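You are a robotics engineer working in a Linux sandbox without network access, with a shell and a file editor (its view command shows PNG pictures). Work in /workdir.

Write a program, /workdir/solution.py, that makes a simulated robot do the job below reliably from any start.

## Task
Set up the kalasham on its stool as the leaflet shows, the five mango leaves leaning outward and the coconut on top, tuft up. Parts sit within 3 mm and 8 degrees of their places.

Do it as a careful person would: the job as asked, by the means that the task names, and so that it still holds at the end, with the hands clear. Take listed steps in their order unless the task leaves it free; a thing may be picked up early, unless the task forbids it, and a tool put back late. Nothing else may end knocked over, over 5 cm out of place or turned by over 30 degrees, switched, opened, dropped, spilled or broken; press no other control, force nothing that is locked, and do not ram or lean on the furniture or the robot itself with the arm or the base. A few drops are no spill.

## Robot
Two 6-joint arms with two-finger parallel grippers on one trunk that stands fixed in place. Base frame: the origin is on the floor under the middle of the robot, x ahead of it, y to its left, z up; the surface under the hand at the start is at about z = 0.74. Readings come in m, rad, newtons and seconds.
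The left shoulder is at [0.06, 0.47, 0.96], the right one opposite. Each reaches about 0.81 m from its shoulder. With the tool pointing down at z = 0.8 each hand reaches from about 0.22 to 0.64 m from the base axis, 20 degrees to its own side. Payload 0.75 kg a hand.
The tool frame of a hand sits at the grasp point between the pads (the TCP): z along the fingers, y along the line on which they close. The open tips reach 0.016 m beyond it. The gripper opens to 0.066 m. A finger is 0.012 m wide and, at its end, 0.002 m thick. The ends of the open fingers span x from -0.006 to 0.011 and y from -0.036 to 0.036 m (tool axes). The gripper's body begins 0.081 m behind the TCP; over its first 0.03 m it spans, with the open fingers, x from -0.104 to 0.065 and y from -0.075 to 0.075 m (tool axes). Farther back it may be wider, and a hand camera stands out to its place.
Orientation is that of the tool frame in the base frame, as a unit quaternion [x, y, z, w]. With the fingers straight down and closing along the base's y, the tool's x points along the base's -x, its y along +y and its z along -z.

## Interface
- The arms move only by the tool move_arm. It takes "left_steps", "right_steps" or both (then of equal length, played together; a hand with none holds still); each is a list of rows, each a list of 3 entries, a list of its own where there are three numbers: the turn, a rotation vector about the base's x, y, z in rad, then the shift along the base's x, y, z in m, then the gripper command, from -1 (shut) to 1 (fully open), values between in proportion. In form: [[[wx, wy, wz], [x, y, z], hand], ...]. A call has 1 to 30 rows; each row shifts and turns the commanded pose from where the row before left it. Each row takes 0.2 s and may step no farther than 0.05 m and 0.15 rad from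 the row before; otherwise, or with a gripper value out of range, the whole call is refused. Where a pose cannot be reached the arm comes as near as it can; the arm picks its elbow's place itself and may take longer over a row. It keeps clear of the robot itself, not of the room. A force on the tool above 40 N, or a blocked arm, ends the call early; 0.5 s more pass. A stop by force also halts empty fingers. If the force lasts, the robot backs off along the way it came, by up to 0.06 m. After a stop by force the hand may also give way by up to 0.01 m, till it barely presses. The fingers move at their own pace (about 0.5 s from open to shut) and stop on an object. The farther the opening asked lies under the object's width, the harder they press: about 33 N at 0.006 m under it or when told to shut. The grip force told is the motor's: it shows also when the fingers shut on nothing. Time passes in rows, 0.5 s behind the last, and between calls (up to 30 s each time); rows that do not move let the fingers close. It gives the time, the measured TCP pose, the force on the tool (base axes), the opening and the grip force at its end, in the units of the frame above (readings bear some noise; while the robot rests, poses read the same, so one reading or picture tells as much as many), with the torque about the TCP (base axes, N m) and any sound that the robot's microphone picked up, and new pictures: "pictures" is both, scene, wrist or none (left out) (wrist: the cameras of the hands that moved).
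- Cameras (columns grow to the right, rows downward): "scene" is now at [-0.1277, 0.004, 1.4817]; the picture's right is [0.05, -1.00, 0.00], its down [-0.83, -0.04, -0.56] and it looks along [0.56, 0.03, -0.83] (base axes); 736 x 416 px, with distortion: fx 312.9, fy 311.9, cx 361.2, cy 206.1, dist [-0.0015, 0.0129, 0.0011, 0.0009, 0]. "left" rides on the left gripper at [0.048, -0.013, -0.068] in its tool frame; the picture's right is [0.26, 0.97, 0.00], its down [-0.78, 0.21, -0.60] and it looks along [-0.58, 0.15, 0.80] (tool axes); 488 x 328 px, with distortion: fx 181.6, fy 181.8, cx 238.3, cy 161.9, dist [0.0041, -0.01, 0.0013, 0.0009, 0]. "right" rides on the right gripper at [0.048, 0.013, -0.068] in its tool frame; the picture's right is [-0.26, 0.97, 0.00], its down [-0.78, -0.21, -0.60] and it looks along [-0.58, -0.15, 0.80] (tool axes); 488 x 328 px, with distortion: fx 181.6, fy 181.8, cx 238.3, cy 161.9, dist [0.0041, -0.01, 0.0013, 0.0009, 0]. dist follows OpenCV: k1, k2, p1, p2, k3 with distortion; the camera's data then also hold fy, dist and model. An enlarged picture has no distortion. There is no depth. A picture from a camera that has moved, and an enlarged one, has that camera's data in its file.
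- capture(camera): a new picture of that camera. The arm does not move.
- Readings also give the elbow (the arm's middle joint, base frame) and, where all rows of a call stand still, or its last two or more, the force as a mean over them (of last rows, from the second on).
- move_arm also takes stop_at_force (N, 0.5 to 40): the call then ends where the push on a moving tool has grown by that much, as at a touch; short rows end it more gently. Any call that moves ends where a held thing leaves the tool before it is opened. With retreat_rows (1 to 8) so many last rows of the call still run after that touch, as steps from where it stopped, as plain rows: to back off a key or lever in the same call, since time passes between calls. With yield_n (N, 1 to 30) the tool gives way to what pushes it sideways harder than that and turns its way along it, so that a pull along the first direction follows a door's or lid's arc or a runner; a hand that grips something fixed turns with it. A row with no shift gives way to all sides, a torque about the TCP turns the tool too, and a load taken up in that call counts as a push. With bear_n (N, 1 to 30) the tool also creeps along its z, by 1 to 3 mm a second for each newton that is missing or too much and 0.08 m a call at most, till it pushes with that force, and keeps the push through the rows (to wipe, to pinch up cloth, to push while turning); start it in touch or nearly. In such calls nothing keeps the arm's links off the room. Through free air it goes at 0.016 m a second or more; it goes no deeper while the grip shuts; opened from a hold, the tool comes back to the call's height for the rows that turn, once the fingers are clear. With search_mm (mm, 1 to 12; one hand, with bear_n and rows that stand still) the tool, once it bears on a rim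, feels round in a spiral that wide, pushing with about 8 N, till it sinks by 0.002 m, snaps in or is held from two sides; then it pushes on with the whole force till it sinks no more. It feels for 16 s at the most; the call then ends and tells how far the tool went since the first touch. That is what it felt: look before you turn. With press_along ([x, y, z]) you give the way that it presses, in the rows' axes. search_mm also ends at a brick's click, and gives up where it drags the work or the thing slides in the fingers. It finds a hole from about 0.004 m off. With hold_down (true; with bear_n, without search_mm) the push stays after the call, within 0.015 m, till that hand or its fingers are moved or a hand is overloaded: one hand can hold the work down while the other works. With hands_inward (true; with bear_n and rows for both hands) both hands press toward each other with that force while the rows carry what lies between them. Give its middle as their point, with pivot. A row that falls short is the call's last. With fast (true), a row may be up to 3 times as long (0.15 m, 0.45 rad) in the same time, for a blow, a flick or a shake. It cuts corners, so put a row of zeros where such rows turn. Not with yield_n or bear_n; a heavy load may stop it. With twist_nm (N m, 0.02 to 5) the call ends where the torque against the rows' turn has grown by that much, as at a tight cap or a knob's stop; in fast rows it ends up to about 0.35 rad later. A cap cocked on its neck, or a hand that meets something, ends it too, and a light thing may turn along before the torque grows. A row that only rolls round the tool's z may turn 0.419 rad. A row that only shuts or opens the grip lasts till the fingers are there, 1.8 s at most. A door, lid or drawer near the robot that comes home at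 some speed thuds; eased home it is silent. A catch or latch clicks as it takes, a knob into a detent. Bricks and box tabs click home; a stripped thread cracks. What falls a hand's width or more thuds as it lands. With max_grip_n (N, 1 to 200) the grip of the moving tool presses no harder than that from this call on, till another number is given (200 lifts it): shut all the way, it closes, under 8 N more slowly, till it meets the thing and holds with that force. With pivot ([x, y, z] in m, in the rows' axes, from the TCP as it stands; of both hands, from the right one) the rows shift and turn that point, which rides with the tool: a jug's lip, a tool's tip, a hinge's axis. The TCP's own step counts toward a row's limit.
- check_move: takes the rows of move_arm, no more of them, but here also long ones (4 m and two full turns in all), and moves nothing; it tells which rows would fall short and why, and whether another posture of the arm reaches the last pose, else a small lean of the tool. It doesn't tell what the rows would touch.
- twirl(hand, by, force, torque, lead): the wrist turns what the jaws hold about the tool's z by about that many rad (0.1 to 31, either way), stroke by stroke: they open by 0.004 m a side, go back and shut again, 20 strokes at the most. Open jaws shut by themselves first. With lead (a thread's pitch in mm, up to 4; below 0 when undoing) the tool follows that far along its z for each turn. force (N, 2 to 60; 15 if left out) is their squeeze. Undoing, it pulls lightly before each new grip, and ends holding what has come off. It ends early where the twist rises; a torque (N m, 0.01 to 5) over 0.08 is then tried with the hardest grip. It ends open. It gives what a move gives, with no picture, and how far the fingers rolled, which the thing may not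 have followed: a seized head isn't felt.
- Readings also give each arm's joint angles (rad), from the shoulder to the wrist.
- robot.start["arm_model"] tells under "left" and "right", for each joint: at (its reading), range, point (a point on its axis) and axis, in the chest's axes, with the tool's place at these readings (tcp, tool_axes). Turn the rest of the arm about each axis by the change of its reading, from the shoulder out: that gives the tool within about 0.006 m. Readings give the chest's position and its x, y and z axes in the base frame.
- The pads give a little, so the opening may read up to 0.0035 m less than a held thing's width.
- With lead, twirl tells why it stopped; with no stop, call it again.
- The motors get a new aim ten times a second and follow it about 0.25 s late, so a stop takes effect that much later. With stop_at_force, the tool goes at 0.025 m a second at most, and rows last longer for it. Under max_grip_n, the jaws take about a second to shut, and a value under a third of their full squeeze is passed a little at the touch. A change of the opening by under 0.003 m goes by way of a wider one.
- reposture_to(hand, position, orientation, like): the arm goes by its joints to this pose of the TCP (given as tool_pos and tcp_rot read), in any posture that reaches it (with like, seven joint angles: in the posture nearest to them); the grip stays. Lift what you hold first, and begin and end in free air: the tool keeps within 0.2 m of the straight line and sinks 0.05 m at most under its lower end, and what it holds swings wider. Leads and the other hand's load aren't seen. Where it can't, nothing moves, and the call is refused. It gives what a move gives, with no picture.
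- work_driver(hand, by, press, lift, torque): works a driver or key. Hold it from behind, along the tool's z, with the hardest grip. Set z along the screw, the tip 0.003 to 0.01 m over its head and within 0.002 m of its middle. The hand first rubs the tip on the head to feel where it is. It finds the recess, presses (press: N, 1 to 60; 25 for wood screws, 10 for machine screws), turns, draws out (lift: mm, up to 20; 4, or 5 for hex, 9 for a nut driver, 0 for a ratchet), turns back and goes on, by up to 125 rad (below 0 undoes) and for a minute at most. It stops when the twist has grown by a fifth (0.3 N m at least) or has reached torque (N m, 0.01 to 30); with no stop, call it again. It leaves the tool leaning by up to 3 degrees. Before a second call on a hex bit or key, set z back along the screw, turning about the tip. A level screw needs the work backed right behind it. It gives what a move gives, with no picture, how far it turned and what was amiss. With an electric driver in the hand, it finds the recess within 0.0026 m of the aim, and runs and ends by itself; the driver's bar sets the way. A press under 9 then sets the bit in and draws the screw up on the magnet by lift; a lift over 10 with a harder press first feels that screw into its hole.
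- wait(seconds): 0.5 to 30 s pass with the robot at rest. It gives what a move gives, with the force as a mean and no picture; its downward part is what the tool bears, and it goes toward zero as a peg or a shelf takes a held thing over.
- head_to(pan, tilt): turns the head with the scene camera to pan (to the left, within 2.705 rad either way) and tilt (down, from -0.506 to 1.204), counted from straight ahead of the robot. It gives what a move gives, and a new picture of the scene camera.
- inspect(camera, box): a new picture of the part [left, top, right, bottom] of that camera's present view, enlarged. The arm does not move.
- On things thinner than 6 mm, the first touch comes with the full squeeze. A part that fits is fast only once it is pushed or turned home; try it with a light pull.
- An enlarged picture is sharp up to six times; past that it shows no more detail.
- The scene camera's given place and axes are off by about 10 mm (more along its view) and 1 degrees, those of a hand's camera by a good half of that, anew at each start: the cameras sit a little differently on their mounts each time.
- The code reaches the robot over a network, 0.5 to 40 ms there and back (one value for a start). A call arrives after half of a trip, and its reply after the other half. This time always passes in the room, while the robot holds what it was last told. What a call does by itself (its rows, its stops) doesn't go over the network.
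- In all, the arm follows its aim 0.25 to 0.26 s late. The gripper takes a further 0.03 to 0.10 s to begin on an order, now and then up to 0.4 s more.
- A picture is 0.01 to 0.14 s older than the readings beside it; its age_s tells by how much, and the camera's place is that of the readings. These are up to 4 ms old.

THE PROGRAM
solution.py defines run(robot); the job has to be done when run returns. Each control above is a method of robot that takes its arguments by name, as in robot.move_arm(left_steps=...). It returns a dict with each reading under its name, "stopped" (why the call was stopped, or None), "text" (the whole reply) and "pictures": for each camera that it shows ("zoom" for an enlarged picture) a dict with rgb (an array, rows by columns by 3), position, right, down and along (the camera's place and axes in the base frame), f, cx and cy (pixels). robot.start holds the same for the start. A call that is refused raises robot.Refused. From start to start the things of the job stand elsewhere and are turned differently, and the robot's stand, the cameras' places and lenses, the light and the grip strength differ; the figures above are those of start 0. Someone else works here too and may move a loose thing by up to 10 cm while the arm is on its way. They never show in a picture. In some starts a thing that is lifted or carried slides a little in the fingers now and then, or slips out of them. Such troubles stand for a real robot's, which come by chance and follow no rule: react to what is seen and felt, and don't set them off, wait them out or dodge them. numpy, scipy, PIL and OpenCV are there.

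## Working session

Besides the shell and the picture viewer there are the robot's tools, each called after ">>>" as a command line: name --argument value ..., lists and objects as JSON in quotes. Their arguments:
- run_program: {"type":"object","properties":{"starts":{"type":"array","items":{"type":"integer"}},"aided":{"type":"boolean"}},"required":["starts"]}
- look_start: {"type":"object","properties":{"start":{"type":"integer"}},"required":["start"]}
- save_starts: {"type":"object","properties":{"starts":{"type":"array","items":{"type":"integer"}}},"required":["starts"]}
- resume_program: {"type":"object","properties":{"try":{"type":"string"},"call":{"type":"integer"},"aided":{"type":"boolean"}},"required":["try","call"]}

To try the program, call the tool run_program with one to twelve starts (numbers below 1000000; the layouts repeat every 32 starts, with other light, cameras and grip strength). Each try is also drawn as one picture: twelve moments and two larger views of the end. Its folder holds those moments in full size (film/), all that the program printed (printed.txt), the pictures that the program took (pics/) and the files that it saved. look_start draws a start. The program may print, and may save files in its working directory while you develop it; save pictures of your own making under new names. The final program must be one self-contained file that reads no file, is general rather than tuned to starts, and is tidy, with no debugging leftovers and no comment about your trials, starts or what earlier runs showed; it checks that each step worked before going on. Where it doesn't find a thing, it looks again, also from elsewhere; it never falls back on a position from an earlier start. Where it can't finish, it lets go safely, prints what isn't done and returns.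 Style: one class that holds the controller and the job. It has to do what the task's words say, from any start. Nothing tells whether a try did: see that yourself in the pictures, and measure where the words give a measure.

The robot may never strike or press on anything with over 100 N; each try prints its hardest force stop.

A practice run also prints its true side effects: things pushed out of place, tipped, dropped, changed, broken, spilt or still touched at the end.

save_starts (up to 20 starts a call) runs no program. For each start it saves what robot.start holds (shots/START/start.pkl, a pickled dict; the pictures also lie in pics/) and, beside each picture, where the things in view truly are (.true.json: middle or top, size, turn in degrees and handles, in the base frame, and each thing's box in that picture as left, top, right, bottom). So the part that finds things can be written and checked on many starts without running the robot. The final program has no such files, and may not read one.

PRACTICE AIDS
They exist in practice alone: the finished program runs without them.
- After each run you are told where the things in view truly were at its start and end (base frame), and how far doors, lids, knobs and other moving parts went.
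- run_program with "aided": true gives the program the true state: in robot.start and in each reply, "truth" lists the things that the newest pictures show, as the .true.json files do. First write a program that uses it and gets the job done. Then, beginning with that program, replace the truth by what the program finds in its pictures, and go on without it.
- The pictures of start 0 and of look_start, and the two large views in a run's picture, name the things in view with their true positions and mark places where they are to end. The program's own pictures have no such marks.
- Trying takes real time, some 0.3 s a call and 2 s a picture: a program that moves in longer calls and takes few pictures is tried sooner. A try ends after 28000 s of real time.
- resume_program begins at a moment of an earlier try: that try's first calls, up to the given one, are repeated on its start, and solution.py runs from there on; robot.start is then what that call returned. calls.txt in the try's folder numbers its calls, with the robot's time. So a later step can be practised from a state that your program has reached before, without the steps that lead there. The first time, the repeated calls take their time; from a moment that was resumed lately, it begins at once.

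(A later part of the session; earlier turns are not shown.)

```bash
cd /workdir; cat src/t_job.py src/s_nudge.py
```

```text
    # ------------------------------------------------------------ the job

    def on_stool(self, name):
        return length((self.middle(name) - self.at['stool'][:3, 3])[:2]) < 0.1 and self.middle(name)[2] > self.at['stool'][2, 3]

    def easiest(self, names):
        return min(names, key=lambda name: self.best_grasp(name, self.at[name])[0]) if len(names) > 1 else names[0]

    def fetch(self, name):
        """Gets the part, or one like it, into a hand."""
        alike = [other for other in PARTS if kind_of(other) == kind_of(name) and other not in self.done]
        if not any(other in self.at for other in alike):
            self.search(name)
        known = [other for other in alike if other in self.at]
        known = [other for other in known if self.on_stool(other)] or self.locate(self.easiest(known))
        if not known:
            raise Setback(f'the {kind_of(name)} is not where it was')
        name = self.easiest(known)
        if name == 'coconut' and self.at[name][2, 2] < 0.5 and self.best_grasp(name, self.at[name], loyalty=0)[0] > DETOUR + 1.5:
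            if turn := self.best_swivel():
                return self.swivel_coconut(turn)
        misses = sum(length(spot - self.middle(name)) < 40 * MM for spot in self.misses)
        if name in LEAVES and self.at[name][2, 2] < 0.97 and not self.on_stool(name):
            cost = self.best_grasp(name, self.at[name], loyalty=0)[0] + 3 * misses
            if cost > 10:
                after, hand, stroke = self.best_drag(name)
                if after < cost - 2:
                    self.misses.clear()
                    return self.drag_leaf(name, hand, stroke)
        self.misses.append(self.middle(name))
        self.take(name)
        self.misses.pop()

    def advance(self, name):
        """Takes the job one step toward having a part in its place."""
        self.relays.clear()
        hand = next((hand for hand in HANDS if self.held[hand]), None)
        above = [other for other in self.done if stage(other) > stage(name) and other != 'marigold']
        if hand is None and not above and self.round_neck(name):
            return self.centre_marigold()
        if hand is None:
            return self.take(above[-1]) if above else self.fetch(name)
        held, G = self.held[hand]
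        if stage(held) != stage(name):
            return self.put_down(hand)
        seats = self.next_seats(held)
        cost, = self.placing(hand, held, inverse(G)[None], np.array([self.width(hand)]))
        cost += self.carrying(hand, held, self.wanted[hand], seats @ inverse(G))
        seat = seats[cost.argmin()]
        if cost.min() == np.inf:
            if held not in LEAVES or not self.pass_over(hand):
                self.put_down(hand)
        elif self.bring(hand, seat):
            posts = self.posts_for(hand, seat)
            self.place(hand, seat, posts)
            self.count_done(held)
            if not self.seated(held, posts):
                raise Setback(f'the {kind_of(held)} does not sit well')

    def judge(self, name, views):
        """Measures a part that should be in its place. Gives whether it sits well, or None if it isn't there."""
        support = SEATS[kind_of(name)].support
        if support not in self.at or name == 'pot' and 'ring' not in self.at:
            return None
        self.at[name] = self.seat_for(name)
        shown = [outline(view, self.shape(name), self.at[name])[0] for view in self.veiled(views, name)]
        if sum(map(len, shown)) < 45:
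            return True
        if name == 'collar':
            self.at[name] = best_turn(self.shape(name), self.at[name], np.arange(-36, 36, 9), self.veiled(views, name)[:1])['T']
        laden = name == 'pot' and 'collar' in self.done
        spreads = {name: doubt(2.5 * MM, (0.5 if laden else 4) * DEG), support: doubt(0.5 * MM, 0.2 * DEG)}
        others = [] if any(stage(other) > stage(name) for other in self.done) else hanging(name, self.at[name])
        worth, _ = self.measure(spreads, self.veiled(views, name, support), 5, others)
        return self.sits_well(name) if worth > SURE else None

    def review(self):
        """Measures the stool and all that stands on it; what is amiss in three looks counts as not done."""
        free = [hand for hand in HANDS if not self.held[hand]]
        for hand in free:
            self.rest(hand)
        self.follow_stool()
        doubtful, askew = sorted(self.done, key=stage), {}
        for _ in range(3):
            if not doubtful:
                break
            hand = max(free, key=lambda hand: SIDE[hand] * self.at['stool'][1, 3] + self.random.uniform(0, 0.1))
            top = [name for name in doubtful if stage(name) >= stage(doubtful[-1]) - 1]
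            posts = self.lookouts(hand, [(self.shape(name), self.at[name]) for name in top],
                                  np.mean([self.at[name][:3, 3] for name in top], 0),
                                  self.solids(*top) + self.limbs(OTHER[hand]) + self.loads())
            views = self.looks(posts, np.vstack([self.extent(name) for name in ['stool'] + self.done]))
            self.rest(hand)
            for name in list(doubtful):
                verdict = self.judge(name, views)
                if verdict:
                    doubtful.remove(name)
                elif verdict is not None:
                    askew[name] = self.at[name]
        for name in doubtful:
            self.done.remove(name)
            del self.at[name]
            if name in askew:
                self.at[name] = askew[name]

    def recover(self):
        """After a setback: finds out what the hands still hold and what still stands."""
        for hand in HANDS:
            if self.empty(hand):
                self.held[hand] = None
        if all(self.held.values()):
            giver = min(HANDS, key=self.width)
            self.let_go(giver, self.width(giver) + 12 * MM)
        for hand in HANDS:
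            if self.held[hand]:
                self.rest(OTHER[hand])
                self.rest(hand)
                if not self.check_load(hand):
                    self.put_down(hand)
        self.review()

    def work(self):
        """Goes on till all sits well, or till it has been set back too often."""
        setbacks, shaken, reviewed = 0, False, set()
        for _ in range(150):
            try:
                todo = [name for name in PARTS if name not in self.done]
                if not self.ready:
                    self.prepare()
                elif shaken:
                    self.recover()
                    shaken, reviewed = False, set(self.done)
                elif todo in ([], ['coconut']) and reviewed != set(self.done):
                    self.review()
                    reviewed = set(self.done)
                elif todo:
                    self.advance(todo[0])
                else:
                    break
            except (Setback, LookupError, ValueError) as setback:
                self.report(f'Setback: {setback}.')
                setbacks, shaken = setbacks + 1, self.ready
                if setbacks > self.patience:
                    break

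    def finish(self):
        """Puts down what the hands still hold, takes them clear and tells how far the job has got."""
        for hand in HANDS:
            for _ in range(3):
                with suppress(Setback):
                    if self.held[hand]:
                        self.put_down(hand)
                    self.rest(hand)
                    break
        missing = [name for name in PARTS if name not in self.done]
        self.report('Not in place: ' + ', '.join(missing) + '.' if missing else 'The kalasham is set up.')

    def report(self, text):
        print(text)
    # ------------------------------------------------------------ moving what can't be grasped as it lies

    def best_swivel(self):
        """The turn about its belly, clear of other things, after which the lying coconut is grasped best."""
        T, things = self.at['coconut'], self.solids('coconut', 'table', 'board')
        options = [(self.best_grasp('coconut', T, loyalty=0)[0] - 1, 0)]
        for way in (1, -1):
            for turn in way * np.arange(15, 271, 15) * DEG:
                goal = turned(T, turn * UP, carry(T, BELLY))
                if room(carry(goal, self.shapes['coconut']['sparse']), things).min() < -3 * MM:
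                    break
                options.append((self.best_grasp('coconut', goal, loyalty=0)[0] + abs(turn) / 2, turn))
        cost, turn = min(options)
        return turn if cost < np.inf else 0

    def swivel_coconut(self, turn):
        """Turns the lying coconut as far as one stroke goes, with both fingertips pressed on top of its belly."""
        belly = carry(self.at['coconut'], BELLY)
        hand = HANDS[int(belly[1] < 0)]
        ways = bearing(belly - self.arm[hand]['shoulder']) + np.sign(turn) * np.arange(-60, 61, 5) * DEG
        strokes = []
        for lean in np.arange(20, 61, 2.5) * DEG:
            R = axes(heading(ways) * np.sin(lean) - UP * np.cos(lean), heading(ways + np.pi / 2))
            tools = frame(R, belly + 25 * MM * UP - R @ FINGER[2])
            q = postures(self.arm[hand], raised(tools, -10 * MM))
            runs, count = label((slack(q) > -0.01) & (self.clearance(hand, q, self.solids('coconut'), WIDEST) > 0))
            strokes += [tools[runs == run + 1] for run in range(count)]
        tools = max(strokes, key=len, default=[])
        if len(tools) < 3:
            raise Setback('the coconut is out of reach')
        spare = max(len(tools) - 2 - int(abs(turn) / (5 * DEG)), 0)
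        tools = tools[spare // 2:len(tools) - spare // 2]
        self.rest(OTHER[hand])
        self.opening[hand] = WIDEST
        self.go(hand, self.reach(hand, raised(tools[0], 30 * MM)), still=2)
        self.settle(hand, raised(tools[0], 12 * MM), tools[0], limit=1.5 * MM)
        self.glide(hand, raised(tools[0], -15 * MM), still=1)
        self.glide(hand, *raised(tools, -15 * MM), pace=0.4)
        self.glide(hand, raised(tools[-1], 30 * MM), pace=0.25)

    def drags(self, name):
        """The longest shift in each direction by which a lying leaf can slide toward or within the board's outline."""
        T, board = self.at[name], self.at['board']
        now = np.abs(into(board, self.middle(name))[:2])
        things = self.solids(name, 'table', 'board') if (now < [0.17, 0.4]).all() else self.solids(name, 'table')
        for way in heading(np.arange(12) * 30 * DEG + self.random.uniform(0, 1)):
            shifts = np.outer(np.arange(11) * 10 * MM, way)
            free = room(carry(T, self.shape(name)['sparse']) + shifts[:, None], things).min(1)
            inside = np.abs(into(board, self.middle(name) + shifts)[:, :2]) < np.maximum([0.13, 0.36], now + 10 * MM)
            count = np.cumprod((free > min(free[0] - MM, 3 * MM)) & inside.all(1)).sum()
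            if count > 3:
                yield shifts[count - 1]

    def best_drag(self, name):
        """The cost of grasping a leaf once it has been dragged as well as can be, the hand for that, and its stroke."""
        T, shape, things, options = self.at[name], self.shape(name), self.solids(name), []
        R = axes(self.random.normal(0, 0.8, (8000, 3)) * [1, 1, 0] - UP, self.random.standard_normal((8000, 3)))
        along = self.random.integers(10, 126, len(R))
        tools, shifts = frame(R, carry(T, shape['spine'][along]) - R @ FINGERTIP), list(self.drags(name))
        awkward = angle(R[:, :, 2], -UP) + ((along - 60) / 50) ** 2
        for hand in HANDS:
            first = self.ease(hand, [raised(tools, 30 * MM), raised(tools, 7 * MM)], things, 0) + awkward
            good = np.argsort(first)[:min((first < np.inf).sum(), 300)]
            for shift in shifts if len(good) else ():
                ways = [shifted(tools[good], shift * share + high * MM * UP) for share, high in ((0.5, 7), (1, 7), (1, 30))]
                cost = first[good] + self.ease(hand, ways, things, 0)
                if cost.min() < np.inf:
                    goal = lowered(shape, shifted(T, shift + 10 * MM * UP), -UP, self.ground())
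                    stroke = shifted(tools[good[cost.argmin()]], np.outer(np.linspace(0, 1, 5), shift))
                    options.append((cost.min() / 2 + min(self.best_grasp(name, goal, loyalty=0)[0], 20), hand, stroke))
        return min(options, key=lambda option: option[0], default=(np.inf, None, None))

    def drag_leaf(self, name, hand, stroke):
        """Drags a leaf along with the shut fingers pressed on its rib."""
        self.rest(OTHER[hand])
        self.grip(hand, 0)
        self.go(hand, self.reach(hand, raised(stroke[0], 30 * MM)), still=2)
        self.settle(hand, raised(stroke[0], 12 * MM), stroke[0], limit=1.5 * MM)
        self.glide(hand, raised(stroke[0], -9 * MM), still=1)
        self.glide(hand, *raised(stroke, -9 * MM), pace=0.3)
        self.glide(hand, raised(stroke[-1], 30 * MM), pace=0.25)
        self.at[name] = shifted(self.at[name], (stroke[-1] - stroke[0])[:3, 3])
```

```bash
cd /workdir; cat src/g_grasps.py src/q_plan.py
```

```text
# ---------------------------------------------------------------- grasps and seats

LEAVES = tuple(f'leaf{number}' for number in range(1, 6))
PARTS = ('ring', 'pot', 'marigold', 'collar') + LEAVES + ('coconut',)
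HEAVY = ('pot', 'collar', 'coconut')
FURNITURE = ('table', 'board', 'wall', 'trunk')
# For each part: what it sits on and how high; the heights over its seat at which it is lined up, has to be
# centred and is let go; how far over its seat it may stick and still slide in; how far it may lean as it goes in.
Seat = namedtuple('Seat', 'support height hover entry drop stuck lean')
SEATS = {kind: Seat(support, *np.array(sizes) * MM, lean * DEG) for kind, support, *sizes, lean in (
    ('ring', 'stool', 4.2, 11, 5, 0, 4.2, 2.0), ('pot', 'stool', 7.4, 13, 1, 0, 2.5, 1.0),
    ('marigold', 'pot', 72.8, 42, 35, 35, 0, 3.0), ('collar', 'pot', 83.4, 20, 2, 0, 2.5, 2.0),
    ('leaf', 'collar', 18.0, 20, 11, 0, 7.5, 2.5), ('coconut', 'collar', 13.0, 14, 1, 0, 2.5, 1.5))}
SOCKETS = frame(spin(2, np.arange(5) * 72 * DEG)) @ frame(p=(44.5 * MM, 0, 0))
FINGERTIP = np.array([3, 0, 16]) * MM
BELLY = 45 * MM * UP
STANDOFF, LIFT = 60 * MM, 60 * MM
DETOUR, FULL_GRIP = 4.0, 200


def kind_of(name):
    return name.rstrip('0123456789')


def stage(name):
    """The step of the leaflet that a part belongs to."""
    return list(SEATS).index(kind_of(name))


def back(T, distance):
    """Tool frames drawn back along their fingers."""
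    return T @ frame(p=-distance * UP)


def raised(T, height):
    return shifted(T, height * UP)


def paired(name, shift, turn):
    """The doubts about a part and about what it sits on."""
    support = SEATS[kind_of(name)].support
    return {name: doubt(shift, turn), support: doubt(1.5 * MM, 0.3 * DEG if support == 'stool' else DEG)}


def hanging(name, seat):
    """Frames in which a part that goes round or into the pot's neck may have caught on its lip."""
    tilt, rim = dict(marigold=(18, 44), collar=(10, 32)).get(name, (0, 0))
    return [turned(seat, np.cross(UP, way) * tilt * DEG, seat[:3, 3] + rim * MM * way)
            for way in heading(np.arange(8) * 45 * DEG) if tilt]


def symmetries(kind):
    """The turns that leave a part looking the same."""
    count = dict(leaf=1, collar=5).get(kind, 24)
    turns = spin(2, np.arange(count) * 2 * np.pi / count)
    return frame(np.vstack([turns, turns @ spin(0, np.pi)]) if kind in ('ring', 'marigold') else turns)


def pinches(kind, shape):
    """Ways to pinch a part (mm, degrees): point, closing line, approach, turns about the closing line,
    depths of the fingertips, width and cost."""
    leans = (0, 15, -15, 30, -30, 42, -42)
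    if kind == 'ring':
        return [((32.5 - abs(lean) / 40, lean * (0.115 + abs(lean) / 420), 5), EX, -UP, (lean,), (7, 4), 5 + abs(lean) / 10,
                 (lean / 45) ** 2) for lean in leans]
    if kind == 'pot':
        flare = spin(1, 34 * DEG)
        return ([((0, 0, 84 - turn / 7), EY, EX, (turn,), (4,), 61, 1 + abs(turn) / 30) for turn in (-8, 0, 8, 15, 21)]
                + [((29.6, 0, 94.6), flare[:, 0], -flare[:, 2], leans[:5], (5, 3), 3, 0)])
    if kind == 'marigold':
        return [((43.8, 0, 0), spin(1, a * DEG)[:, 0], -spin(1, a * DEG)[:, 2], leans, (5, 3), 16, a / 100)
                for a in (0, 10, 20, 45, 60, 70)]
    if kind == 'collar':
        between = heading(36 * DEG)
        return [((44.5, 0, 28), EX, -UP, leans, (6, 3.5), 9, 0), ((44.5, 0, 28), EY, -UP, leans + (55,), (6, 3.5), 14.4, 4.5),
                ((21.4, 0, 6), EX, UP, leans[:5], (6, 3.5), 3, 1), (45 * between + 17.5 * UP, UP, -between, leans[:3], (6,), 3, 1)]
    if kind == 'coconut':
        return [((0, 0, 119), EY, -UP, range(0, 46, 15), (11, 7), 28, 0), ((0, 0, 117), EY, -UP, range(60, 151, 15), (12, 8), 28, 0)]
    found = [((0, 0, 19), EX, EY, (0, 30, -30, 180, 150, 210), (6, 3.5), 3, 1.5),
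             ((0, 0, 19), EY, EX, range(-15, 76, 15), (6, 3.5), 8, 1.5),
             ((0, 0, 7), EX, UP, range(-100, 101, 20), (5,), 3, 1.5), ((0, 0, 7), EY, EX, range(135, 346, 15), (5,), 8, 1.5)]
    for i in (28, 56, 84, 112):
        point, along = shape['spine'][i] / MM, shape['along'][i]
        found.append((point, np.cross(along, EY), EY, range(-45, 226, 15), (6, 0, -5), 2, i / 200))
        if 40 < i < 90:
            found.append((point, EY, np.cross(EY, along), range(-45, 46, 15), (6, 3), 2 * shape['half'][i] / MM, 1.0))
    return found


def make_grasps(kind, shape):
    """Arrays of grasps: "at" (the tool in the part's frame), "opening", "width", "force" and "cost"."""
    rows = []
    for point, closing, approach, turns, depths, width, cost in pinches(kind, shape):
        for turn, depth, roll in zip(*combinations(turns, depths, (1, -1))):
            R = axes(rot(closing * turn * DEG) @ approach, roll * closing)
            opening = min((width + dict(collar=12, pot=12).get(kind, 16)) * MM, WIDEST)
            rows.append((frame(R, np.array(point) * MM + depth * MM * R[:, 2] - R @ FINGERTIP), opening, width * MM,
                         cost + (depths[0] - depth) / 14))
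    grasps = dict(zip(('at', 'opening', 'width', 'cost'), map(np.array, zip(*rows))))
    # Squeezed hard by its narrow sides, a leaf's stem would roll over.
    grasps['force'] = np.where((kind == 'leaf') & (grasps['width'] == 8 * MM), 11, FULL_GRIP)
    free = [gripper_room(back(grasps['at'], far), grasps['opening'], [(shape, np.eye(4))]) for far in (0, 20 * MM)]
    return subset(grasps, np.min(free, 0) > 2 * MM * (kind == 'leaf'))


def subset(grasps, which):
    return {key: column[which] for key, column in grasps.items()}


def rise(kind, T):
    """How far a part is lifted off its place; a coconut that lies is stood up by its tuft."""
    return LIFT + (60 * MM * (1 - T[2, 2]) if kind == 'coconut' else 0)


def swivelled(at, turns, point=FINGERTIP):
    """Tool frames turned about a point that rides with them."""
    R = Rotation.from_rotvec(turns).as_matrix() @ at[:, :3, :3]
    return frame(R, carry(at, point) - R @ point)


def all_round(kind, grasps, T):
    """The grasps of a turned part at a frame with all their like ones; "holds" is the tool's frame once the part is
    lifted, and "number" is the same for those that hold it alike.

    A coconut that lies is taken across its tuft, and swings round between the fingers till it hangs."""
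    turns, lies = symmetries(kind), kind == 'coconut' and T[2, 2] < 0.8
    turn, number = combinations(range(len(turns)), range(len(grasps['at'])))
    at = turns[turn] @ grasps['at'][number]
    grasps = dict(subset(grasps, number), at=at, holds=at, number=number)
    if not lies:
        return grasps
    up, line = T[2, :3], at[:, :3, 1]
    hang = np.arctan2(np.cross(up, UP) @ line.T, up[2])
    holds = swivelled(at, line * (hang - np.clip(hang, -18 * DEG, 18 * DEG))[:, None], FINGERTIP - 9 * MM * UP)
    return subset(dict(grasps, holds=holds, number=np.arange(len(at)), cost=grasps['cost'] + 2 * np.abs(line @ up)),
                  np.abs(at[:, 2, 2]) < 0.55)


def askew(shape, grasps, T):
    """The grasps of a leaf at a frame, also turned about its rib; "base" is the grasp that each comes from.

    Pinched askew, a leaf rolls till it lies flat between the pads; one taken by its rims may also stay as it is.
    In a slot it jams unless it is pulled close to its stem."""
    slotted = T[2, 2] > 0.97
    skew, base = combinations((0,) if slotted else (0, 13, -13, 26, -26, 39, -39, 52, -52), range(len(grasps['at'])))
    grasps = subset(grasps, base)
    tips, faces, rims = carry(grasps['at'], FINGERTIP), np.abs(grasps['at'][:, 1, 1]) < 0.5, grasps['width'] > 20 * MM
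    i, stem = cKDTree(shape['spine']).query(tips)[1], tips[:, 2] < shape['spine'][0, 2] + 2 * MM
    rib, rolls = np.where(stem[:, None], UP, shape['along'][i]), rims & (skew != 0)
    at = swivelled(grasps['at'], rib * (skew * DEG)[:, None])
    roll = frame(Rotation.from_rotvec(rib * np.sign(skew)[:, None] * 90 * DEG).as_matrix(), shape['spine'][i])
    rolled = roll @ shifted(back(grasps['at'], -4 * MM), -shape['spine'][i])
    caught = (shape['half'][i] + np.sign(grasps['at'][:, 1, 2]) * tips[:, 1]) * np.cos(skew * DEG)
    slips = (faces & ~stem) * np.abs(skew) / 26 * (12 * MM / np.maximum(caught, MM)) ** 2
    cost = (skew / 30) ** 2 + 1.8 * rolls + slips + slotted * np.abs(tips[:, 0]) / (3 * MM)
    return subset(dict(grasps, at=at, holds=np.where(rolls[:, None, None], rolled, grasps['at']), base=base,
                       number=np.where(rolls, np.arange(len(at)) + len(at), base), cost=grasps['cost'] + cost,
                       width=np.where(rolls, 2 * MM, grasps['width']), opening=grasps['opening'] + faces * np.abs(skew) * 0.35 * MM),
                  np.where(faces, stem | (caught > 6 * MM), np.abs(skew) < np.where(stem, 40, 30)))


def crowding(grasps, at, width):
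    """What it costs to take each grasp of a part that another gripper holds: infinite if they would touch."""
    gripper = [(make_fingers(width + 12 * MM), at), (make_housing(), at)]
    free = np.min([gripper_room(back(grasps['at'], far), grasps['opening'], gripper) for far in (0, 20 * MM)], 0)
    return np.where(free > 4 * MM, np.exp(1 - np.abs(free) / (4 * MM)), np.inf)

    # ------------------------------------------------------------ planning

    def seats(self, name):
        """The frames that a part may have in its place; a support that isn't in its own counts as being there."""
        kind, support = kind_of(name), SEATS[kind_of(name)].support
        base = self.at[support] if support in ['stool'] + self.done else self.seats(support)[0]
        base = base @ frame(p=SEATS[kind].height * UP)
        if kind == 'leaf':
            taken = [self.at[other][:3, 3] for other in self.done if other in LEAVES and other != name]
            return np.array([T for T in base @ SOCKETS if all(length(T[:3, 3] - p) > 25 * MM for p in taken)])
        # One socket is to face the robot, as nearly as can be with a leaf pointing to a side of the stool.
        ahead = spin(2, np.pi + wrap(bearing(self.at['stool'][:3, 0]), 18 * DEG))
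        return frame(ahead @ symmetries(kind)[:, :3, :3], base[:3, 3])

    def next_seats(self, name):
        """The seats to choose from now: the far sockets come first, as other leaves would bar the way to them."""
        seats = self.seats(name)
        far = (seats[:, 0, 3] > self.at['stool'][0, 3] + 20 * MM) & (name in LEAVES)
        return seats[far] if far.any() else seats

    def seat_for(self, name):
        """The seat that is nearest to a part as it is now."""
        seats, T = self.seats(name), self.where(name)
        if name == 'collar':
            seats = seats[0] @ frame(spin(2, np.arange(20) * 18 * DEG))
        seat = seats[length((seats - T).reshape(-1, 16)).argmin()]
        if kind_of(name) in ('leaf', 'collar'):
            return seat
        return frame(swing(T[:3, 2], seat[:3, 2]) @ T[:3, :3], seat[:3, 3])

    def round_neck(self, name):
        """Whether a part is the marigold and lies or hangs round the pot's neck."""
        return name == 'marigold' and name in self.at and max(np.divide(self.misfit(name)[:2], (12, 24))) < MM

    def ease(self, hand, ways, things, opening, graze=0):
        """What it costs the tool to pass each row of frames: infinite where joints or room don't allow it.

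        With graze, so much of the room may be missing, at a high cost."""
        q = postures(self.arm[hand], np.stack(ways, 1))
        spare = np.minimum(slack(q).min(1), 0.9 - np.ptp(q, axis=1).max(1))
        free, opening = np.where(spare > 0.04, 1.0, -1.0), np.broadcast_to(opening, len(q))
        for key in range(len(ways)):
            live = np.flatnonzero(free > -graze)
            free[live] = np.minimum(free[live], self.clearance(hand, q[live, key], things, opening[live]))
        tight = np.exp(-np.abs(free) / (2.5 * MM)) + (free < 0) * (6 - free / (0.3 * MM))
        return np.where(free > -graze, np.exp(-np.abs(spare) / 0.15) + tight, np.inf)

    def placing(self, hand, name, holds, widths, goals=None):
        """The cost of setting a part down, for each way to hold it and each goal (its seats if none are given)."""
        seat = SEATS[kind_of(name)]
        hover, drop = (seat.hover, seat.drop) if goals is None else (10 * MM, 0)
        goals = self.next_seats(name) if goals is None else goals
        tools = raised(goals @ holds[:, None], drop).reshape(-1, 4, 4)
        ways = [tools, raised(tools, hover - drop), raised(tools, hover - drop + 30 * MM), back(tools, 20 * MM),
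                back(tools, 45 * MM)]
        opening = np.repeat(np.minimum(widths + 10 * MM, WIDEST), len(goals))
        return self.ease(hand, ways, self.solids(name), opening).reshape(len(holds), len(goals))

    def carrying(self, hand, name, start, tools):
        """The cost of carrying a part from postures to tool frames."""
        end = postures(self.arm[hand], tools)
        return 0.3 * travel(start, end) + (3 * self.sway(hand, start, end, (start + end) / 2) if name in HEAVY else 0)

    def relaying(self, hand, name):
        """For each grasp of a leaf in a hand, the cost of having it seated by way of the other hand."""
        grasps = self.grasps['leaf']
        if hand not in self.relays:
            direct = grasps['cost'] + self.placing(OTHER[hand], name, grasps['at'], grasps['width']).min(1)
            good = np.flatnonzero(direct < np.inf)
            good = good[np.argsort(direct[good])][::len(good) // 40 + 1]
            self.crowds.update({i: crowding(grasps, grasps['at'][i], grasps['width'][i]) for i in good if i not in self.crowds})
            self.relays[hand] = np.min([np.full(len(direct), DETOUR + 2)] + [direct[i] + self.crowds[i] for i in good], 0)
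        return DETOUR + self.relays[hand]

    def best_grasp(self, name, T, hands=HANDS, loyalty=0.3):
        """The cost, hand and grasp to take a part at a frame; best is one that can seat it without a change of grip."""
        kind, shape = kind_of(name), self.shape(name)
        grasps = askew(shape, self.grasps[kind], T) if kind == 'leaf' else all_round(kind, self.grasps[kind], T)
        things = self.solids(name) + [(shape, T)]
        tools, best = T @ grasps['at'], (np.inf, None, None)
        for failed in self.tried:
            grasps['cost'] = grasps['cost'] + 1.5 * np.exp(-length(tools[:, :3, 3] - failed[:3, 3]) / (15 * MM)
                                                           - angle(tools[:, :3, 2], failed[:3, 2]) / (30 * DEG))
        for hand in hands:
            ways = [back(tools, far) for far in (0, 10 * MM, 25 * MM, STANDOFF)]
            cost = self.ease(hand, ways, things, grasps['opening'], 2.5 * MM)
            if self.round_neck(name):
                level = raised(self.seat_for(name), 4 * MM) @ grasps['at']
                cost += self.ease(hand, [level, back(level, 25 * MM)], self.solids(name), grasps['opening'], 2.5 * MM)
            lifted = postures(self.arm[hand], raised(tools, rise(kind, T)))
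            live = np.flatnonzero((cost < np.inf) & (slack(lifted) > 0.04))
            if not len(live):
                continue
            usable = subset(grasps, live)
            _, first, like = np.unique(usable['number'], return_index=True, return_inverse=True)
            onward = self.placing(hand, name, usable['holds'][first], usable['width'][first])[like]
            onward += self.carrying(hand, name, lifted[live, None], self.next_seats(name) @ usable['holds'][:, None])
            onward = np.minimum(onward.min(1), self.relaying(hand, name)[usable['base']] if kind == 'leaf' else DETOUR)
            way = travel(postures(self.arm[hand], back(tools[live], STANDOFF)), self.wanted[hand])
            cost = cost[live] + usable['cost'] + onward + loyalty * way
            if cost.min() < best[0]:
                best = (cost.min(), hand, subset(usable, cost.argmin()))
        return best

    def meeting(self, giver):
        """A posture in which a hand can pass on the leaf that it holds, and the other hand's grasp; or None."""
        (name, G), taker = self.held[giver], OTHER[giver]
        grasps, giving = self.grasps['leaf'], inverse(G)
        cost = grasps['cost'] + crowding(grasps, giving, self.width(giver))
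        cost += np.minimum(self.placing(taker, name, grasps['at'], grasps['width']).min(1), self.relaying(taker, name))
        grasps, cost = subset(grasps, np.argsort(cost)[:24]), np.sort(cost)[:24]
        spots = self.random.uniform((0.33, -0.3, 0.86), (0.55, 0.3, 1.0), (5000, 3))
        spots = spots[length((spots - self.at['stool'][:3, 3])[:, :2]) > 0.17]
        R = Rotation.from_quat(self.random.standard_normal((len(spots), 4))).as_matrix()
        frames = frame(R, spots - R @ self.shape(name)['middle'])
        frames = frames[slack(postures(self.arm[giver], frames @ giving)) > 0.15]
        mine, theirs = postures(self.arm[giver], frames @ giving), postures(self.arm[taker], frames[:, None] @ grasps['at'])
        total = (cost + np.exp(-slack(theirs) / 0.15) + (np.exp(-slack(mine) / 0.15) + 2 * frames[:, 2, 3]
                                                         + 0.3 * travel(mine, self.wanted[giver]))[:, None])
        for i, j in zip(*np.unravel_index(np.argsort(total, None)[:60], total.shape)):
            grasp, tool = subset(grasps, j), frames[i:i + 1] @ giving
            taking = frames[i:i + 1] @ grasp['at']
            if (total[i, j] + self.ease(taker, [taking, back(taking, STANDOFF)], self.solids() + self.limbs(giver, mine[i])[2:], WIDEST)
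                    + self.ease(giver, [tool, back(tool, STANDOFF)], self.solids(), WIDEST))[0] < np.inf:
                return mine[i], dict(grasp, holds=grasp['at'])
        return None

    def spare_place(self, hand):
        """A frame on the felt at which a hand can set its load down and it can be taken up better; or None."""
        name, G = self.held[hand]
        shape, board = self.shape(name), self.at['board']
        R = spin(2, np.arange(12) * 30 * DEG) @ spin(1, RESTS[kind_of(name)][0][0] * DEG)
        if name == 'coconut':
            goals = frame(R, self.at['stand'][:3, 3] - 6 * MM * UP)
            cost, = self.placing(hand, name, inverse(G)[None], np.array([self.width(hand)]), goals)
            if cost.min() < np.inf:
                return goals[cost.argmin()]
        if name in ('ring', 'marigold'):
            R = np.vstack([R, R @ spin(0, np.pi)])
        poses = [self.where(name)[:3, :3]] + [spin(0, roll * DEG) @ R[0] for roll in (35, -35, 70, -70) if name in LEAVES]
        askew = np.repeat([0, 2], [len(R), 12 * len(poses)])
        R = np.vstack([R] + [R[:12] @ R[0].T @ pose for pose in poses])
        x, y = combinations(np.linspace(-0.12, 0.12, 7), np.linspace(-0.34, 0.34, 18))
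        spots = carry(board, np.column_stack([x, y, 0 * x]))
        disc = np.vstack([circle(shape['reach'] * share, 5 * MM, 16)[0] for share in (0.2, 0.5, 0.8)])
        spots = spots[room(spots[:, None] + disc, self.solids(*FURNITURE), 0.05).min(1) > 12 * MM]
        heights = -((shape['skin'] - shape['middle']) @ R[:, 2].T).min(0)
        goals = frame(R, spots[:, None] + heights[:, None] * UP - R @ shape['middle']).reshape(-1, 4, 4)
        cost = self.placing(hand, name, inverse(G)[None], np.array([self.width(hand)]), goals).reshape(len(spots), -1) + askew
        usable = np.flatnonzero(cost.min(1) < np.inf)
        near = length(spots[usable] - self.at['stool'][:3, 3]) + self.random.uniform(0, 0.12, len(usable))
        options = [(cost[i].min(), goals[i * len(R) + cost[i].argmin()]) for i in usable[np.argsort(near)[:10]]]
        return min(options, key=lambda option: option[0] + self.best_grasp(name, option[1], loyalty=0)[0],
                   default=(0, None))[1]
```

```bash
cd /workdir; cat src/r_skills.py
```

```text
    # ------------------------------------------------------------ taking, passing and setting down

    def approach(self, hand, name, grasp):
        """Brings the open fingers before a part, where that hand's camera sees it well, and measures it again."""
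        T, middle = self.where(name), self.middle(name)
        before_it = back(T @ grasp['at'], STANDOFF)
        tools = [turned(back(before_it, far), turn, middle)
                 for far, turn in zip(self.random.uniform(0, 0.03, 60), self.random.normal(0, 20 * DEG, (60, 3)))]
        q, straight = postures(self.arm[hand], np.array(tools)), self.reach(hand, before_it)
        things = self.obstacles(hand)
        q = q[(slack(q) > 0.05) & (travel(q, straight) < 0.17) & (self.clearance(hand, q, things, WIDEST) > 6 * MM)]
        self.opening[hand] = WIDEST if len(q) else grasp['opening']
        others = [thing for thing in things if length((thing[1] - T).ravel()) > 1e-9]
        focus = carry(T @ grasp['at'], FINGERTIP)
        post = self.best_view(hand, q[:16], [(self.shape(name), T)], focus, others, straight)[0] if len(q) else straight
        self.go(hand, post, still=3)
        own, head = self.views((hand, 'scene'), self.extent(name), name)
        worth, = self.measure({name: doubt(3 * MM, 4 * DEG)}, [dict(own, doubt=doubt(0, 0)), dict(head, doubt=VIEW_DOUBT[1])])
        if worth < SURE:
            raise Setback(f'the {kind_of(name)} is not where it was')

    def pinch(self, hand, tool, grasp):
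        """Goes in to a tool frame and shuts the fingers. Gives the part's frame in the tool's, as it should be then."""
        self.opening[hand] = grasp['opening']
        self.go(hand, self.reach(hand, back(tool, 45 * MM)), still=2)
        self.settle(hand, back(tool, 22 * MM), tool, limit=1.1 * MM)
        self.glide(hand, back(tool, 11 * MM), tool, still=2)
        self.grip(hand, 0, max_grip_n=int(grasp['force']))
        if 'base' in grasp and grasp['width'] + 6 * MM < self.width(hand) < 22 * MM:
            # The leaf has jammed half rolled against the felt; lifted, it rolls on.
            self.glide(hand, raised(self.tool(hand), 8 * MM), still=3)
        width = self.width(hand)
        if abs(width - grasp['width']) < 6 * MM and width > grasp['width'] / 2 - 1.2 * MM and not self.empty(hand):
            return inverse(grasp['holds'])
        if 'base' in grasp and abs(width - self.grasps['leaf']['width'][grasp['base']]) < 6 * MM < width:
            return inverse(grasp['at'])
        self.let_go(hand, grasp['opening'])
        raise Setback(f'the fingers shut to {width / MM:.0f} mm instead of {grasp["width"] / MM:.0f}')

    def let_go(self, hand, opening):
        """Opens the fingers and draws them back."""
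        if self.held[hand] is not None:
            name = self.held[hand][0]
            if self.held[OTHER[hand]] is None or self.held[OTHER[hand]][0] != name:
                self.at[name] = self.where(name)
        self.held[hand] = None
        self.grip(hand, opening)
        tool = linkage(self.arm[hand], self.wanted[hand])[0]
        way = np.array([back(tool, far * MM) for far in (10, 20, 32, 45)])
        self.glide(hand, *way[slack(postures(self.arm[hand], way)) > -0.05], pace=0.25)

    def come_to(self, name):
        """Brings a hand before a loose part. Gives the hand, its grasp and the part's frame as that hand sees it."""
        _, hand, grasp = self.best_grasp(name, self.at[name])
        for _ in range(3):
            if hand is None:
                raise Setback(f'there is no way to grasp the {kind_of(name)}')
            self.rest(OTHER[hand])
            self.approach(hand, name, grasp)
            seen = self.at[name]
            sunk = lowered(self.shape(name), seen, -UP, self.ground())[2, 3] - seen[2, 3]
            sunk = sunk if -3 * MM < sunk < 6 * MM else 0
            self.at[name] = raised(seen, sunk)
            looker, (_, hand, grasp) = hand, self.best_grasp(name, self.at[name], loyalty=3)
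            if hand == looker and travel(postures(self.arm[hand], back(seen @ grasp['at'], STANDOFF)), self.wanted[hand]) < 0.25:
                return hand, grasp, seen
        raise Setback(f'no grasp of the {kind_of(name)} stays possible')

    def take(self, name):
        """Picks a loose part up. A grasp that fails is remembered."""
        hand, grasp, seen = self.come_to(name)
        self.tried.append(seen @ grasp['at'])
        self.held[hand] = (name, self.pinch(hand, seen @ grasp['at'], grasp))
        if name in self.done:
            self.done.remove(name)
        self.lift(hand, grasp['opening'], self.at.pop(name))
        self.tried.pop()

    def draw_out(self, hand):
        """Draws a leaf up out of its slot, in a grip too light to wedge it there."""
        tool = self.tool(hand)
        self.play(hand, [], still=4, max_grip_n=5)
        for step in range(9):
            risen = (self.tool(hand) - tool)[2, 3]
            if risen > 17 * MM:
                return self.play(hand, [], still=5, max_grip_n=FULL_GRIP)
            q = self.reach(hand, raised(tool, risen + 4 * MM))
            self.play(hand, [q + (0.2 + 0.05 * step) * SAG * levers(self.arm[hand], q, FINGERTIP)], still=2)
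        self.glide(hand, self.tool(hand))
        self.play(hand, [], still=1, max_grip_n=FULL_GRIP)
        raise Setback('the leaf is stuck in its slot')

    def lift(self, hand, opening, T):
        """Lifts what the fingers have shut on from a frame. If it is stuck or not held well, it is let go again."""
        name, tool = self.held[hand][0], self.tool(hand)
        low, high = raised(tool, 25 * MM), raised(tool, rise(kind_of(name), T))
        try:
            if name in LEAVES and T[2, 2] > 0.97:
                self.draw_out(hand)
            self.glide(hand, low, high, pace=0.25, still=3)
            self.learn(hand, 0.7)
            if not self.check_load(hand):
                self.go(hand, self.reach(hand, high))
                self.glide(hand, low, raised(tool, 3 * MM), pace=0.25)
                raise Setback(f'the {kind_of(name)} is not in the hand as it should be')
        except Setback:
            self.let_go(hand, opening)
            self.at[name] = T
            raise

    def show(self, hand):
        """Raises and turns a hand so that the head sees more of its load."""
        (name, G), tool = self.held[hand], self.tool(hand)
        tools = [raised(turned(tool, turn, tool[:3, 3]), 50 * MM) for turn in self.random.normal(0, 35 * DEG, (80, 3))]
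        q = postures(self.arm[hand], np.array(tools))
        q = q[(slack(q) > 0.08) & (travel(q, self.wanted[hand]) < 0.35)]
        q = q[self.clearance(hand, q, self.obstacles(hand), carried=self.held[hand]) > 12 * MM][:12]

        def doubt_left(posture):
            limbs = self.limbs(hand, posture)
            T = limbs[0][1] @ G
            return blur(self.insight('scene', self.head, [(self.shape(name), T)], carry(T, self.shape(name)['middle']), limbs))

        if len(q):
            self.go(hand, min(q, key=doubt_left), still=3)

    def check_load(self, hand):
        """Measures how a part lies in the fingers. Gives whether it was seen there."""
        for attempt in range(3):
            if self.empty(hand):
                break
            if attempt:
                self.show(hand)
            if self.measure_load(hand, 1 + attempt):
                return True
        return False

    def measure_load(self, hand, leeway):
        name, G = self.held[hand]
        tool, shape = self.tool(hand), self.shape(name)
        views = self.views((hand, 'scene'), self.extent(name, leeway * 30 * MM), name)
        views = [dict(views[0], doubt=doubt(0.3 * MM, 0)), dict(views[1], doubt=VIEW_DOUBT[1] * leeway)]
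        best, turns = dict(worth=0), [tool[:3, 1] * swung for swung in (0, 18, -18, 36, -36, 60, -60, 90, -90)]
        if name in LEAVES:
            turns[3:3] = [(tool @ G)[:3, 2] * rolled for rolled in (20, -20, 90, -90)]
        for turn in turns:
            T = turned(tool @ G, turn * DEG, carry(tool, FINGERTIP))
            spread = swinging(tool, carry(T, shape['middle']), dict(coconut=5, leaf=3).get(kind_of(name), 2) * MM, 7 * DEG)
            (result,), moved = fit([(shape, T, spread)], views)
            best = max(best, rated(kind_of(name), shape, result, moved), key=lambda item: item['worth'])
            if best['worth'] > (0.65 if name == 'coconut' else 0.55):
                break
        if best['worth'] > SURE:
            self.note(name, best['T'])
        return best['worth'] > SURE

    def centre_marigold(self):
        """Grips the marigold where it lies askew on the pot, holds it level just over its seat and lets it go."""
        hand, grasp, seen = self.come_to('marigold')
        self.pinch(hand, seen @ grasp['at'], grasp)
        tool = raised(self.seat_for('marigold'), 4 * MM) @ grasp['at']
        self.glide(hand, raised(self.tool(hand), 3 * MM), raised(tool, 2 * MM), tool, still=2)
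        for _ in range(2):
            if length(self.miss(hand, tool, FINGERTIP)) > MM:
                self.learn(hand, 0.8)
                self.glide(hand, tool, still=2)
        self.let_go(hand, grasp['opening'])
        self.at['marigold'] = self.seat_for('marigold')
        self.count_done('marigold')
        self.review()

    def pass_over(self, giver):
        """Passes a leaf to the other hand. Gives whether a way to do so was found."""
        name, taker = self.held[giver][0], OTHER[giver]
        plan = self.meeting(giver)
        if plan is None:
            return False
        q, grasp = plan
        self.rest(taker)
        self.go(giver, q, still=3)
        self.approach(taker, name, grasp)
        self.held[taker] = (name, self.pinch(taker, self.where(name) @ grasp['at'], grasp))
        self.let_go(giver, self.width(giver) + 12 * MM)
        self.rest(giver)
        if not self.check_load(taker):
            raise Setback('the leaf was not passed on as it should be')
        return True

    def put_down(self, hand):
        """Sets a hand's load down on the felt."""
        name, G = self.held[hand]
        goal = self.spare_place(hand)
        if goal is None:
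            raise Setback(f'there is no place to put the {kind_of(name)} down')
        tool = goal @ inverse(G)
        self.go(hand, self.reach(hand, raised(tool, 40 * MM)), still=3)
        self.settle(hand, raised(tool, 12 * MM), tool, limit=2 * MM)
        self.glide(hand, raised(tool, -MM), still=2)
        self.let_go(hand, self.width(hand) + 10 * MM)

    def measure_on(self, name, posts, shift, turn, others=()):
        """Measures a part together with what it is to sit on. Gives whether both were made out."""
        support = SEATS[kind_of(name)].support
        views = self.looks(posts, np.vstack([self.extent(name, 8 * MM), self.extent(support, 5 * MM)]))
        return min(self.measure(paired(name, shift, turn), self.veiled(views, name, support), others=others)) > SURE

    def misfit(self, name):
        """How far a part is beside its seat, how far above it, and by what angle it is off."""
        T, seat = self.where(name), self.seat_for(name)
        return length((T - seat)[:2, 3]), (T - seat)[2, 3], gap(T, seat)[1]

    def line_up(self, hand, seat, lead, posts, extra=0):
        """Brings a held part over its seat, shifted by a lead, and measures it there. Gives its height over the
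        seat, the change of posture per metre of height, and by how many times the allowed it would miss going down.

        The shoulder alone does the lowering, as the other joints would stick and slip on the way."""
        name, G = self.held[hand]
        way, foot = SEATS[kind_of(name)], UP * self.shape(name)['skin'][:, 2].min()
        point, tool = carry(G, foot), shifted(seat, lead + way.entry * UP) @ inverse(G)
        q = self.reach(hand, tool)
        lift = np.eye(6)[1] / levers(self.arm[hand], q, point)[1]
        hover = raised(linkage(self.arm[hand], q + (way.hover - way.entry) * lift)[0], extra)
        self.settle(hand, hover, raised(hover, -10 * MM), point, 0.7 * MM + extra / 8)
        if not self.measure_on(name, posts, 1.5 * MM + extra / 14, (2 + extra / (7 * MM)) * DEG):
            raise Setback(f'the {kind_of(name)} and the {way.support} cannot be made out together')
        seat = shifted(self.seat_for(name), lead)
        height = (carry(self.where(name), foot) - carry(seat, foot))[2]
        entering = linkage(self.arm[hand], self.posture(hand) - (height - way.entry) * lift)[0] @ self.held[hand][1]
        aside = length((carry(entering, foot) - carry(seat, foot))[:2])
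        return height, lift, max(aside / (0.8 * MM), gap(entering, seat)[1] / way.lean)

    def bring(self, hand, seat):
        """Carries a part to well over its seat. Gives whether it still lies in the fingers as it did."""
        name, G = self.held[hand]
        self.go(hand, self.reach(hand, raised(seat, SEATS[kind_of(name)].hover + 30 * MM) @ inverse(G)), still=3)
        if name in HEAVY and not self.check_load(hand):
            raise Setback(f'the {kind_of(name)} is not in the hand as it should be')
        return angle(G[:3, 2], self.held[hand][1][:3, 2]) < 6 * DEG

    def posts_for(self, hand, seat, enough=0.62):
        """Posts from which a held part is seen well together with its seat, out of the way of the arm that holds it."""
        name, G = self.held[hand]
        shape, way = self.shape(name), SEATS[kind_of(name)]
        high, tool, low = (raised(seat, height) @ inverse(G) for height in (way.hover + 30 * MM, way.hover, way.drop))
        arm = [limb for T in (high, low) for limb in self.limbs(hand, self.reach(hand, T))]
        arm += self.limbs(hand, self.reach(hand, back(low, 45 * MM)))[1:]
        parts, things = [(shape, tool @ G), (self.shape(way.support), self.at[way.support])], self.solids(way.support)
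        focus = carry(raised(seat, way.hover - 4 * MM), UP * shape['skin'][:, 2].min())
        own = self.insight(hand, tool @ self.arm[hand]['mount'], parts, focus, things + [(arm[0][0], tool)])
        posts = self.lookouts(OTHER[hand], parts, focus, things + arm, own * (blur(own) < 5), enough)
        return posts + [(hand, None)] * int(blur(own) < 5 or len(posts) < 2)

    def place(self, hand, seat, posts):
        """Lines a held part up over its seat, by what the cameras see, lowers it and lets it go.

        The pot and the collar have some play, which is used to keep them over the middle of the stool."""
        name = self.held[hand][0]
        way, stacked = SEATS[kind_of(name)], name in ('pot', 'collar')
        lead = limited(-self.astray.get(way.support, 0 * UP), 0.8 * MM) * stacked
        self.line_up(hand, seat, lead, posts, 14 * MM)
        for attempt in range(10):
            if attempt in (4, 7):
                posts = self.posts_for(hand, seat, 0)
            height, lift, miss = self.line_up(hand, self.seat_for(name), lead, posts)
            if miss > 1 + 0.15 * attempt:
                continue
            hover = self.wanted[hand]
            self.move(hand, [hover - (height - (way.drop or -1.5 * MM)) * lift], 0.1, still=2)
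            if way.drop:
                break
            seen = self.measure_on(name, posts, 2 * MM, 3 * DEG)
            aside, above, _ = self.misfit(name)
            if name in LEAVES and aside < 3 * MM and above < way.stuck:
                self.move(hand, [self.wanted[hand] - np.clip(2 * above - 2 * MM, 0, 8 * MM) * lift], 0.1, still=1)
                break
            if name not in LEAVES and seen and aside < 1.8 * MM and above < way.stuck:
                if not stacked or length(self.offset(name)) < (1.2 + 0.2 * attempt) * MM:
                    break
                lead = limited(lead - 0.6 * self.offset(name), 1.3 * MM)
            self.move(hand, [hover + 0.2 * height * lift], 0.15, still=1)
        else:
            raise Setback(f'the {kind_of(name)} does not go into its place')
        self.let_go(hand, self.width(hand) + 10 * MM)

    def offset(self, name):
        """How far a part is beside the middle of the stool, summed up through its supports."""
        own = self.middle(name) - carry(self.seat_for(name), self.shape(name)['middle'])
        return own * [1, 1, 0] + self.astray.get(SEATS[kind_of(name)].support, 0)

    def sits_well(self, name):
        """Whether a part is where it belongs. A leaf that is down in its socket can't be far off; of the others,
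        most is asked while nothing has been put on them."""
        aside, above, turn = self.misfit(name)
        if name in LEAVES:
            return aside < 4 * MM and above < 2.6 * MM and turn < 9 * DEG
        if name != self.done[-1] or self.placings[name] > 3:
            return aside < 4 * MM and abs(above) < 3 * MM and turn < 8 * DEG
        self.astray[name] = self.offset(name)
        centred = name == 'coconut' or length(self.astray[name]) < 2.3 * MM
        return centred and max(aside, abs(above)) < 2.3 * MM and turn < dict(collar=6, marigold=5).get(name, 3) * DEG

    def seated(self, name, posts):
        """Measures a part that has been let go on its support. Gives whether it sits well."""
        self.at[name] = self.seat_for(name)
        return self.measure_on(name, posts, 3 * MM, 5 * DEG, hanging(name, self.at[name])) and self.sits_well(name)

    def count_done(self, name):
        self.done.append(name)
        self.placings[name] += 1
```

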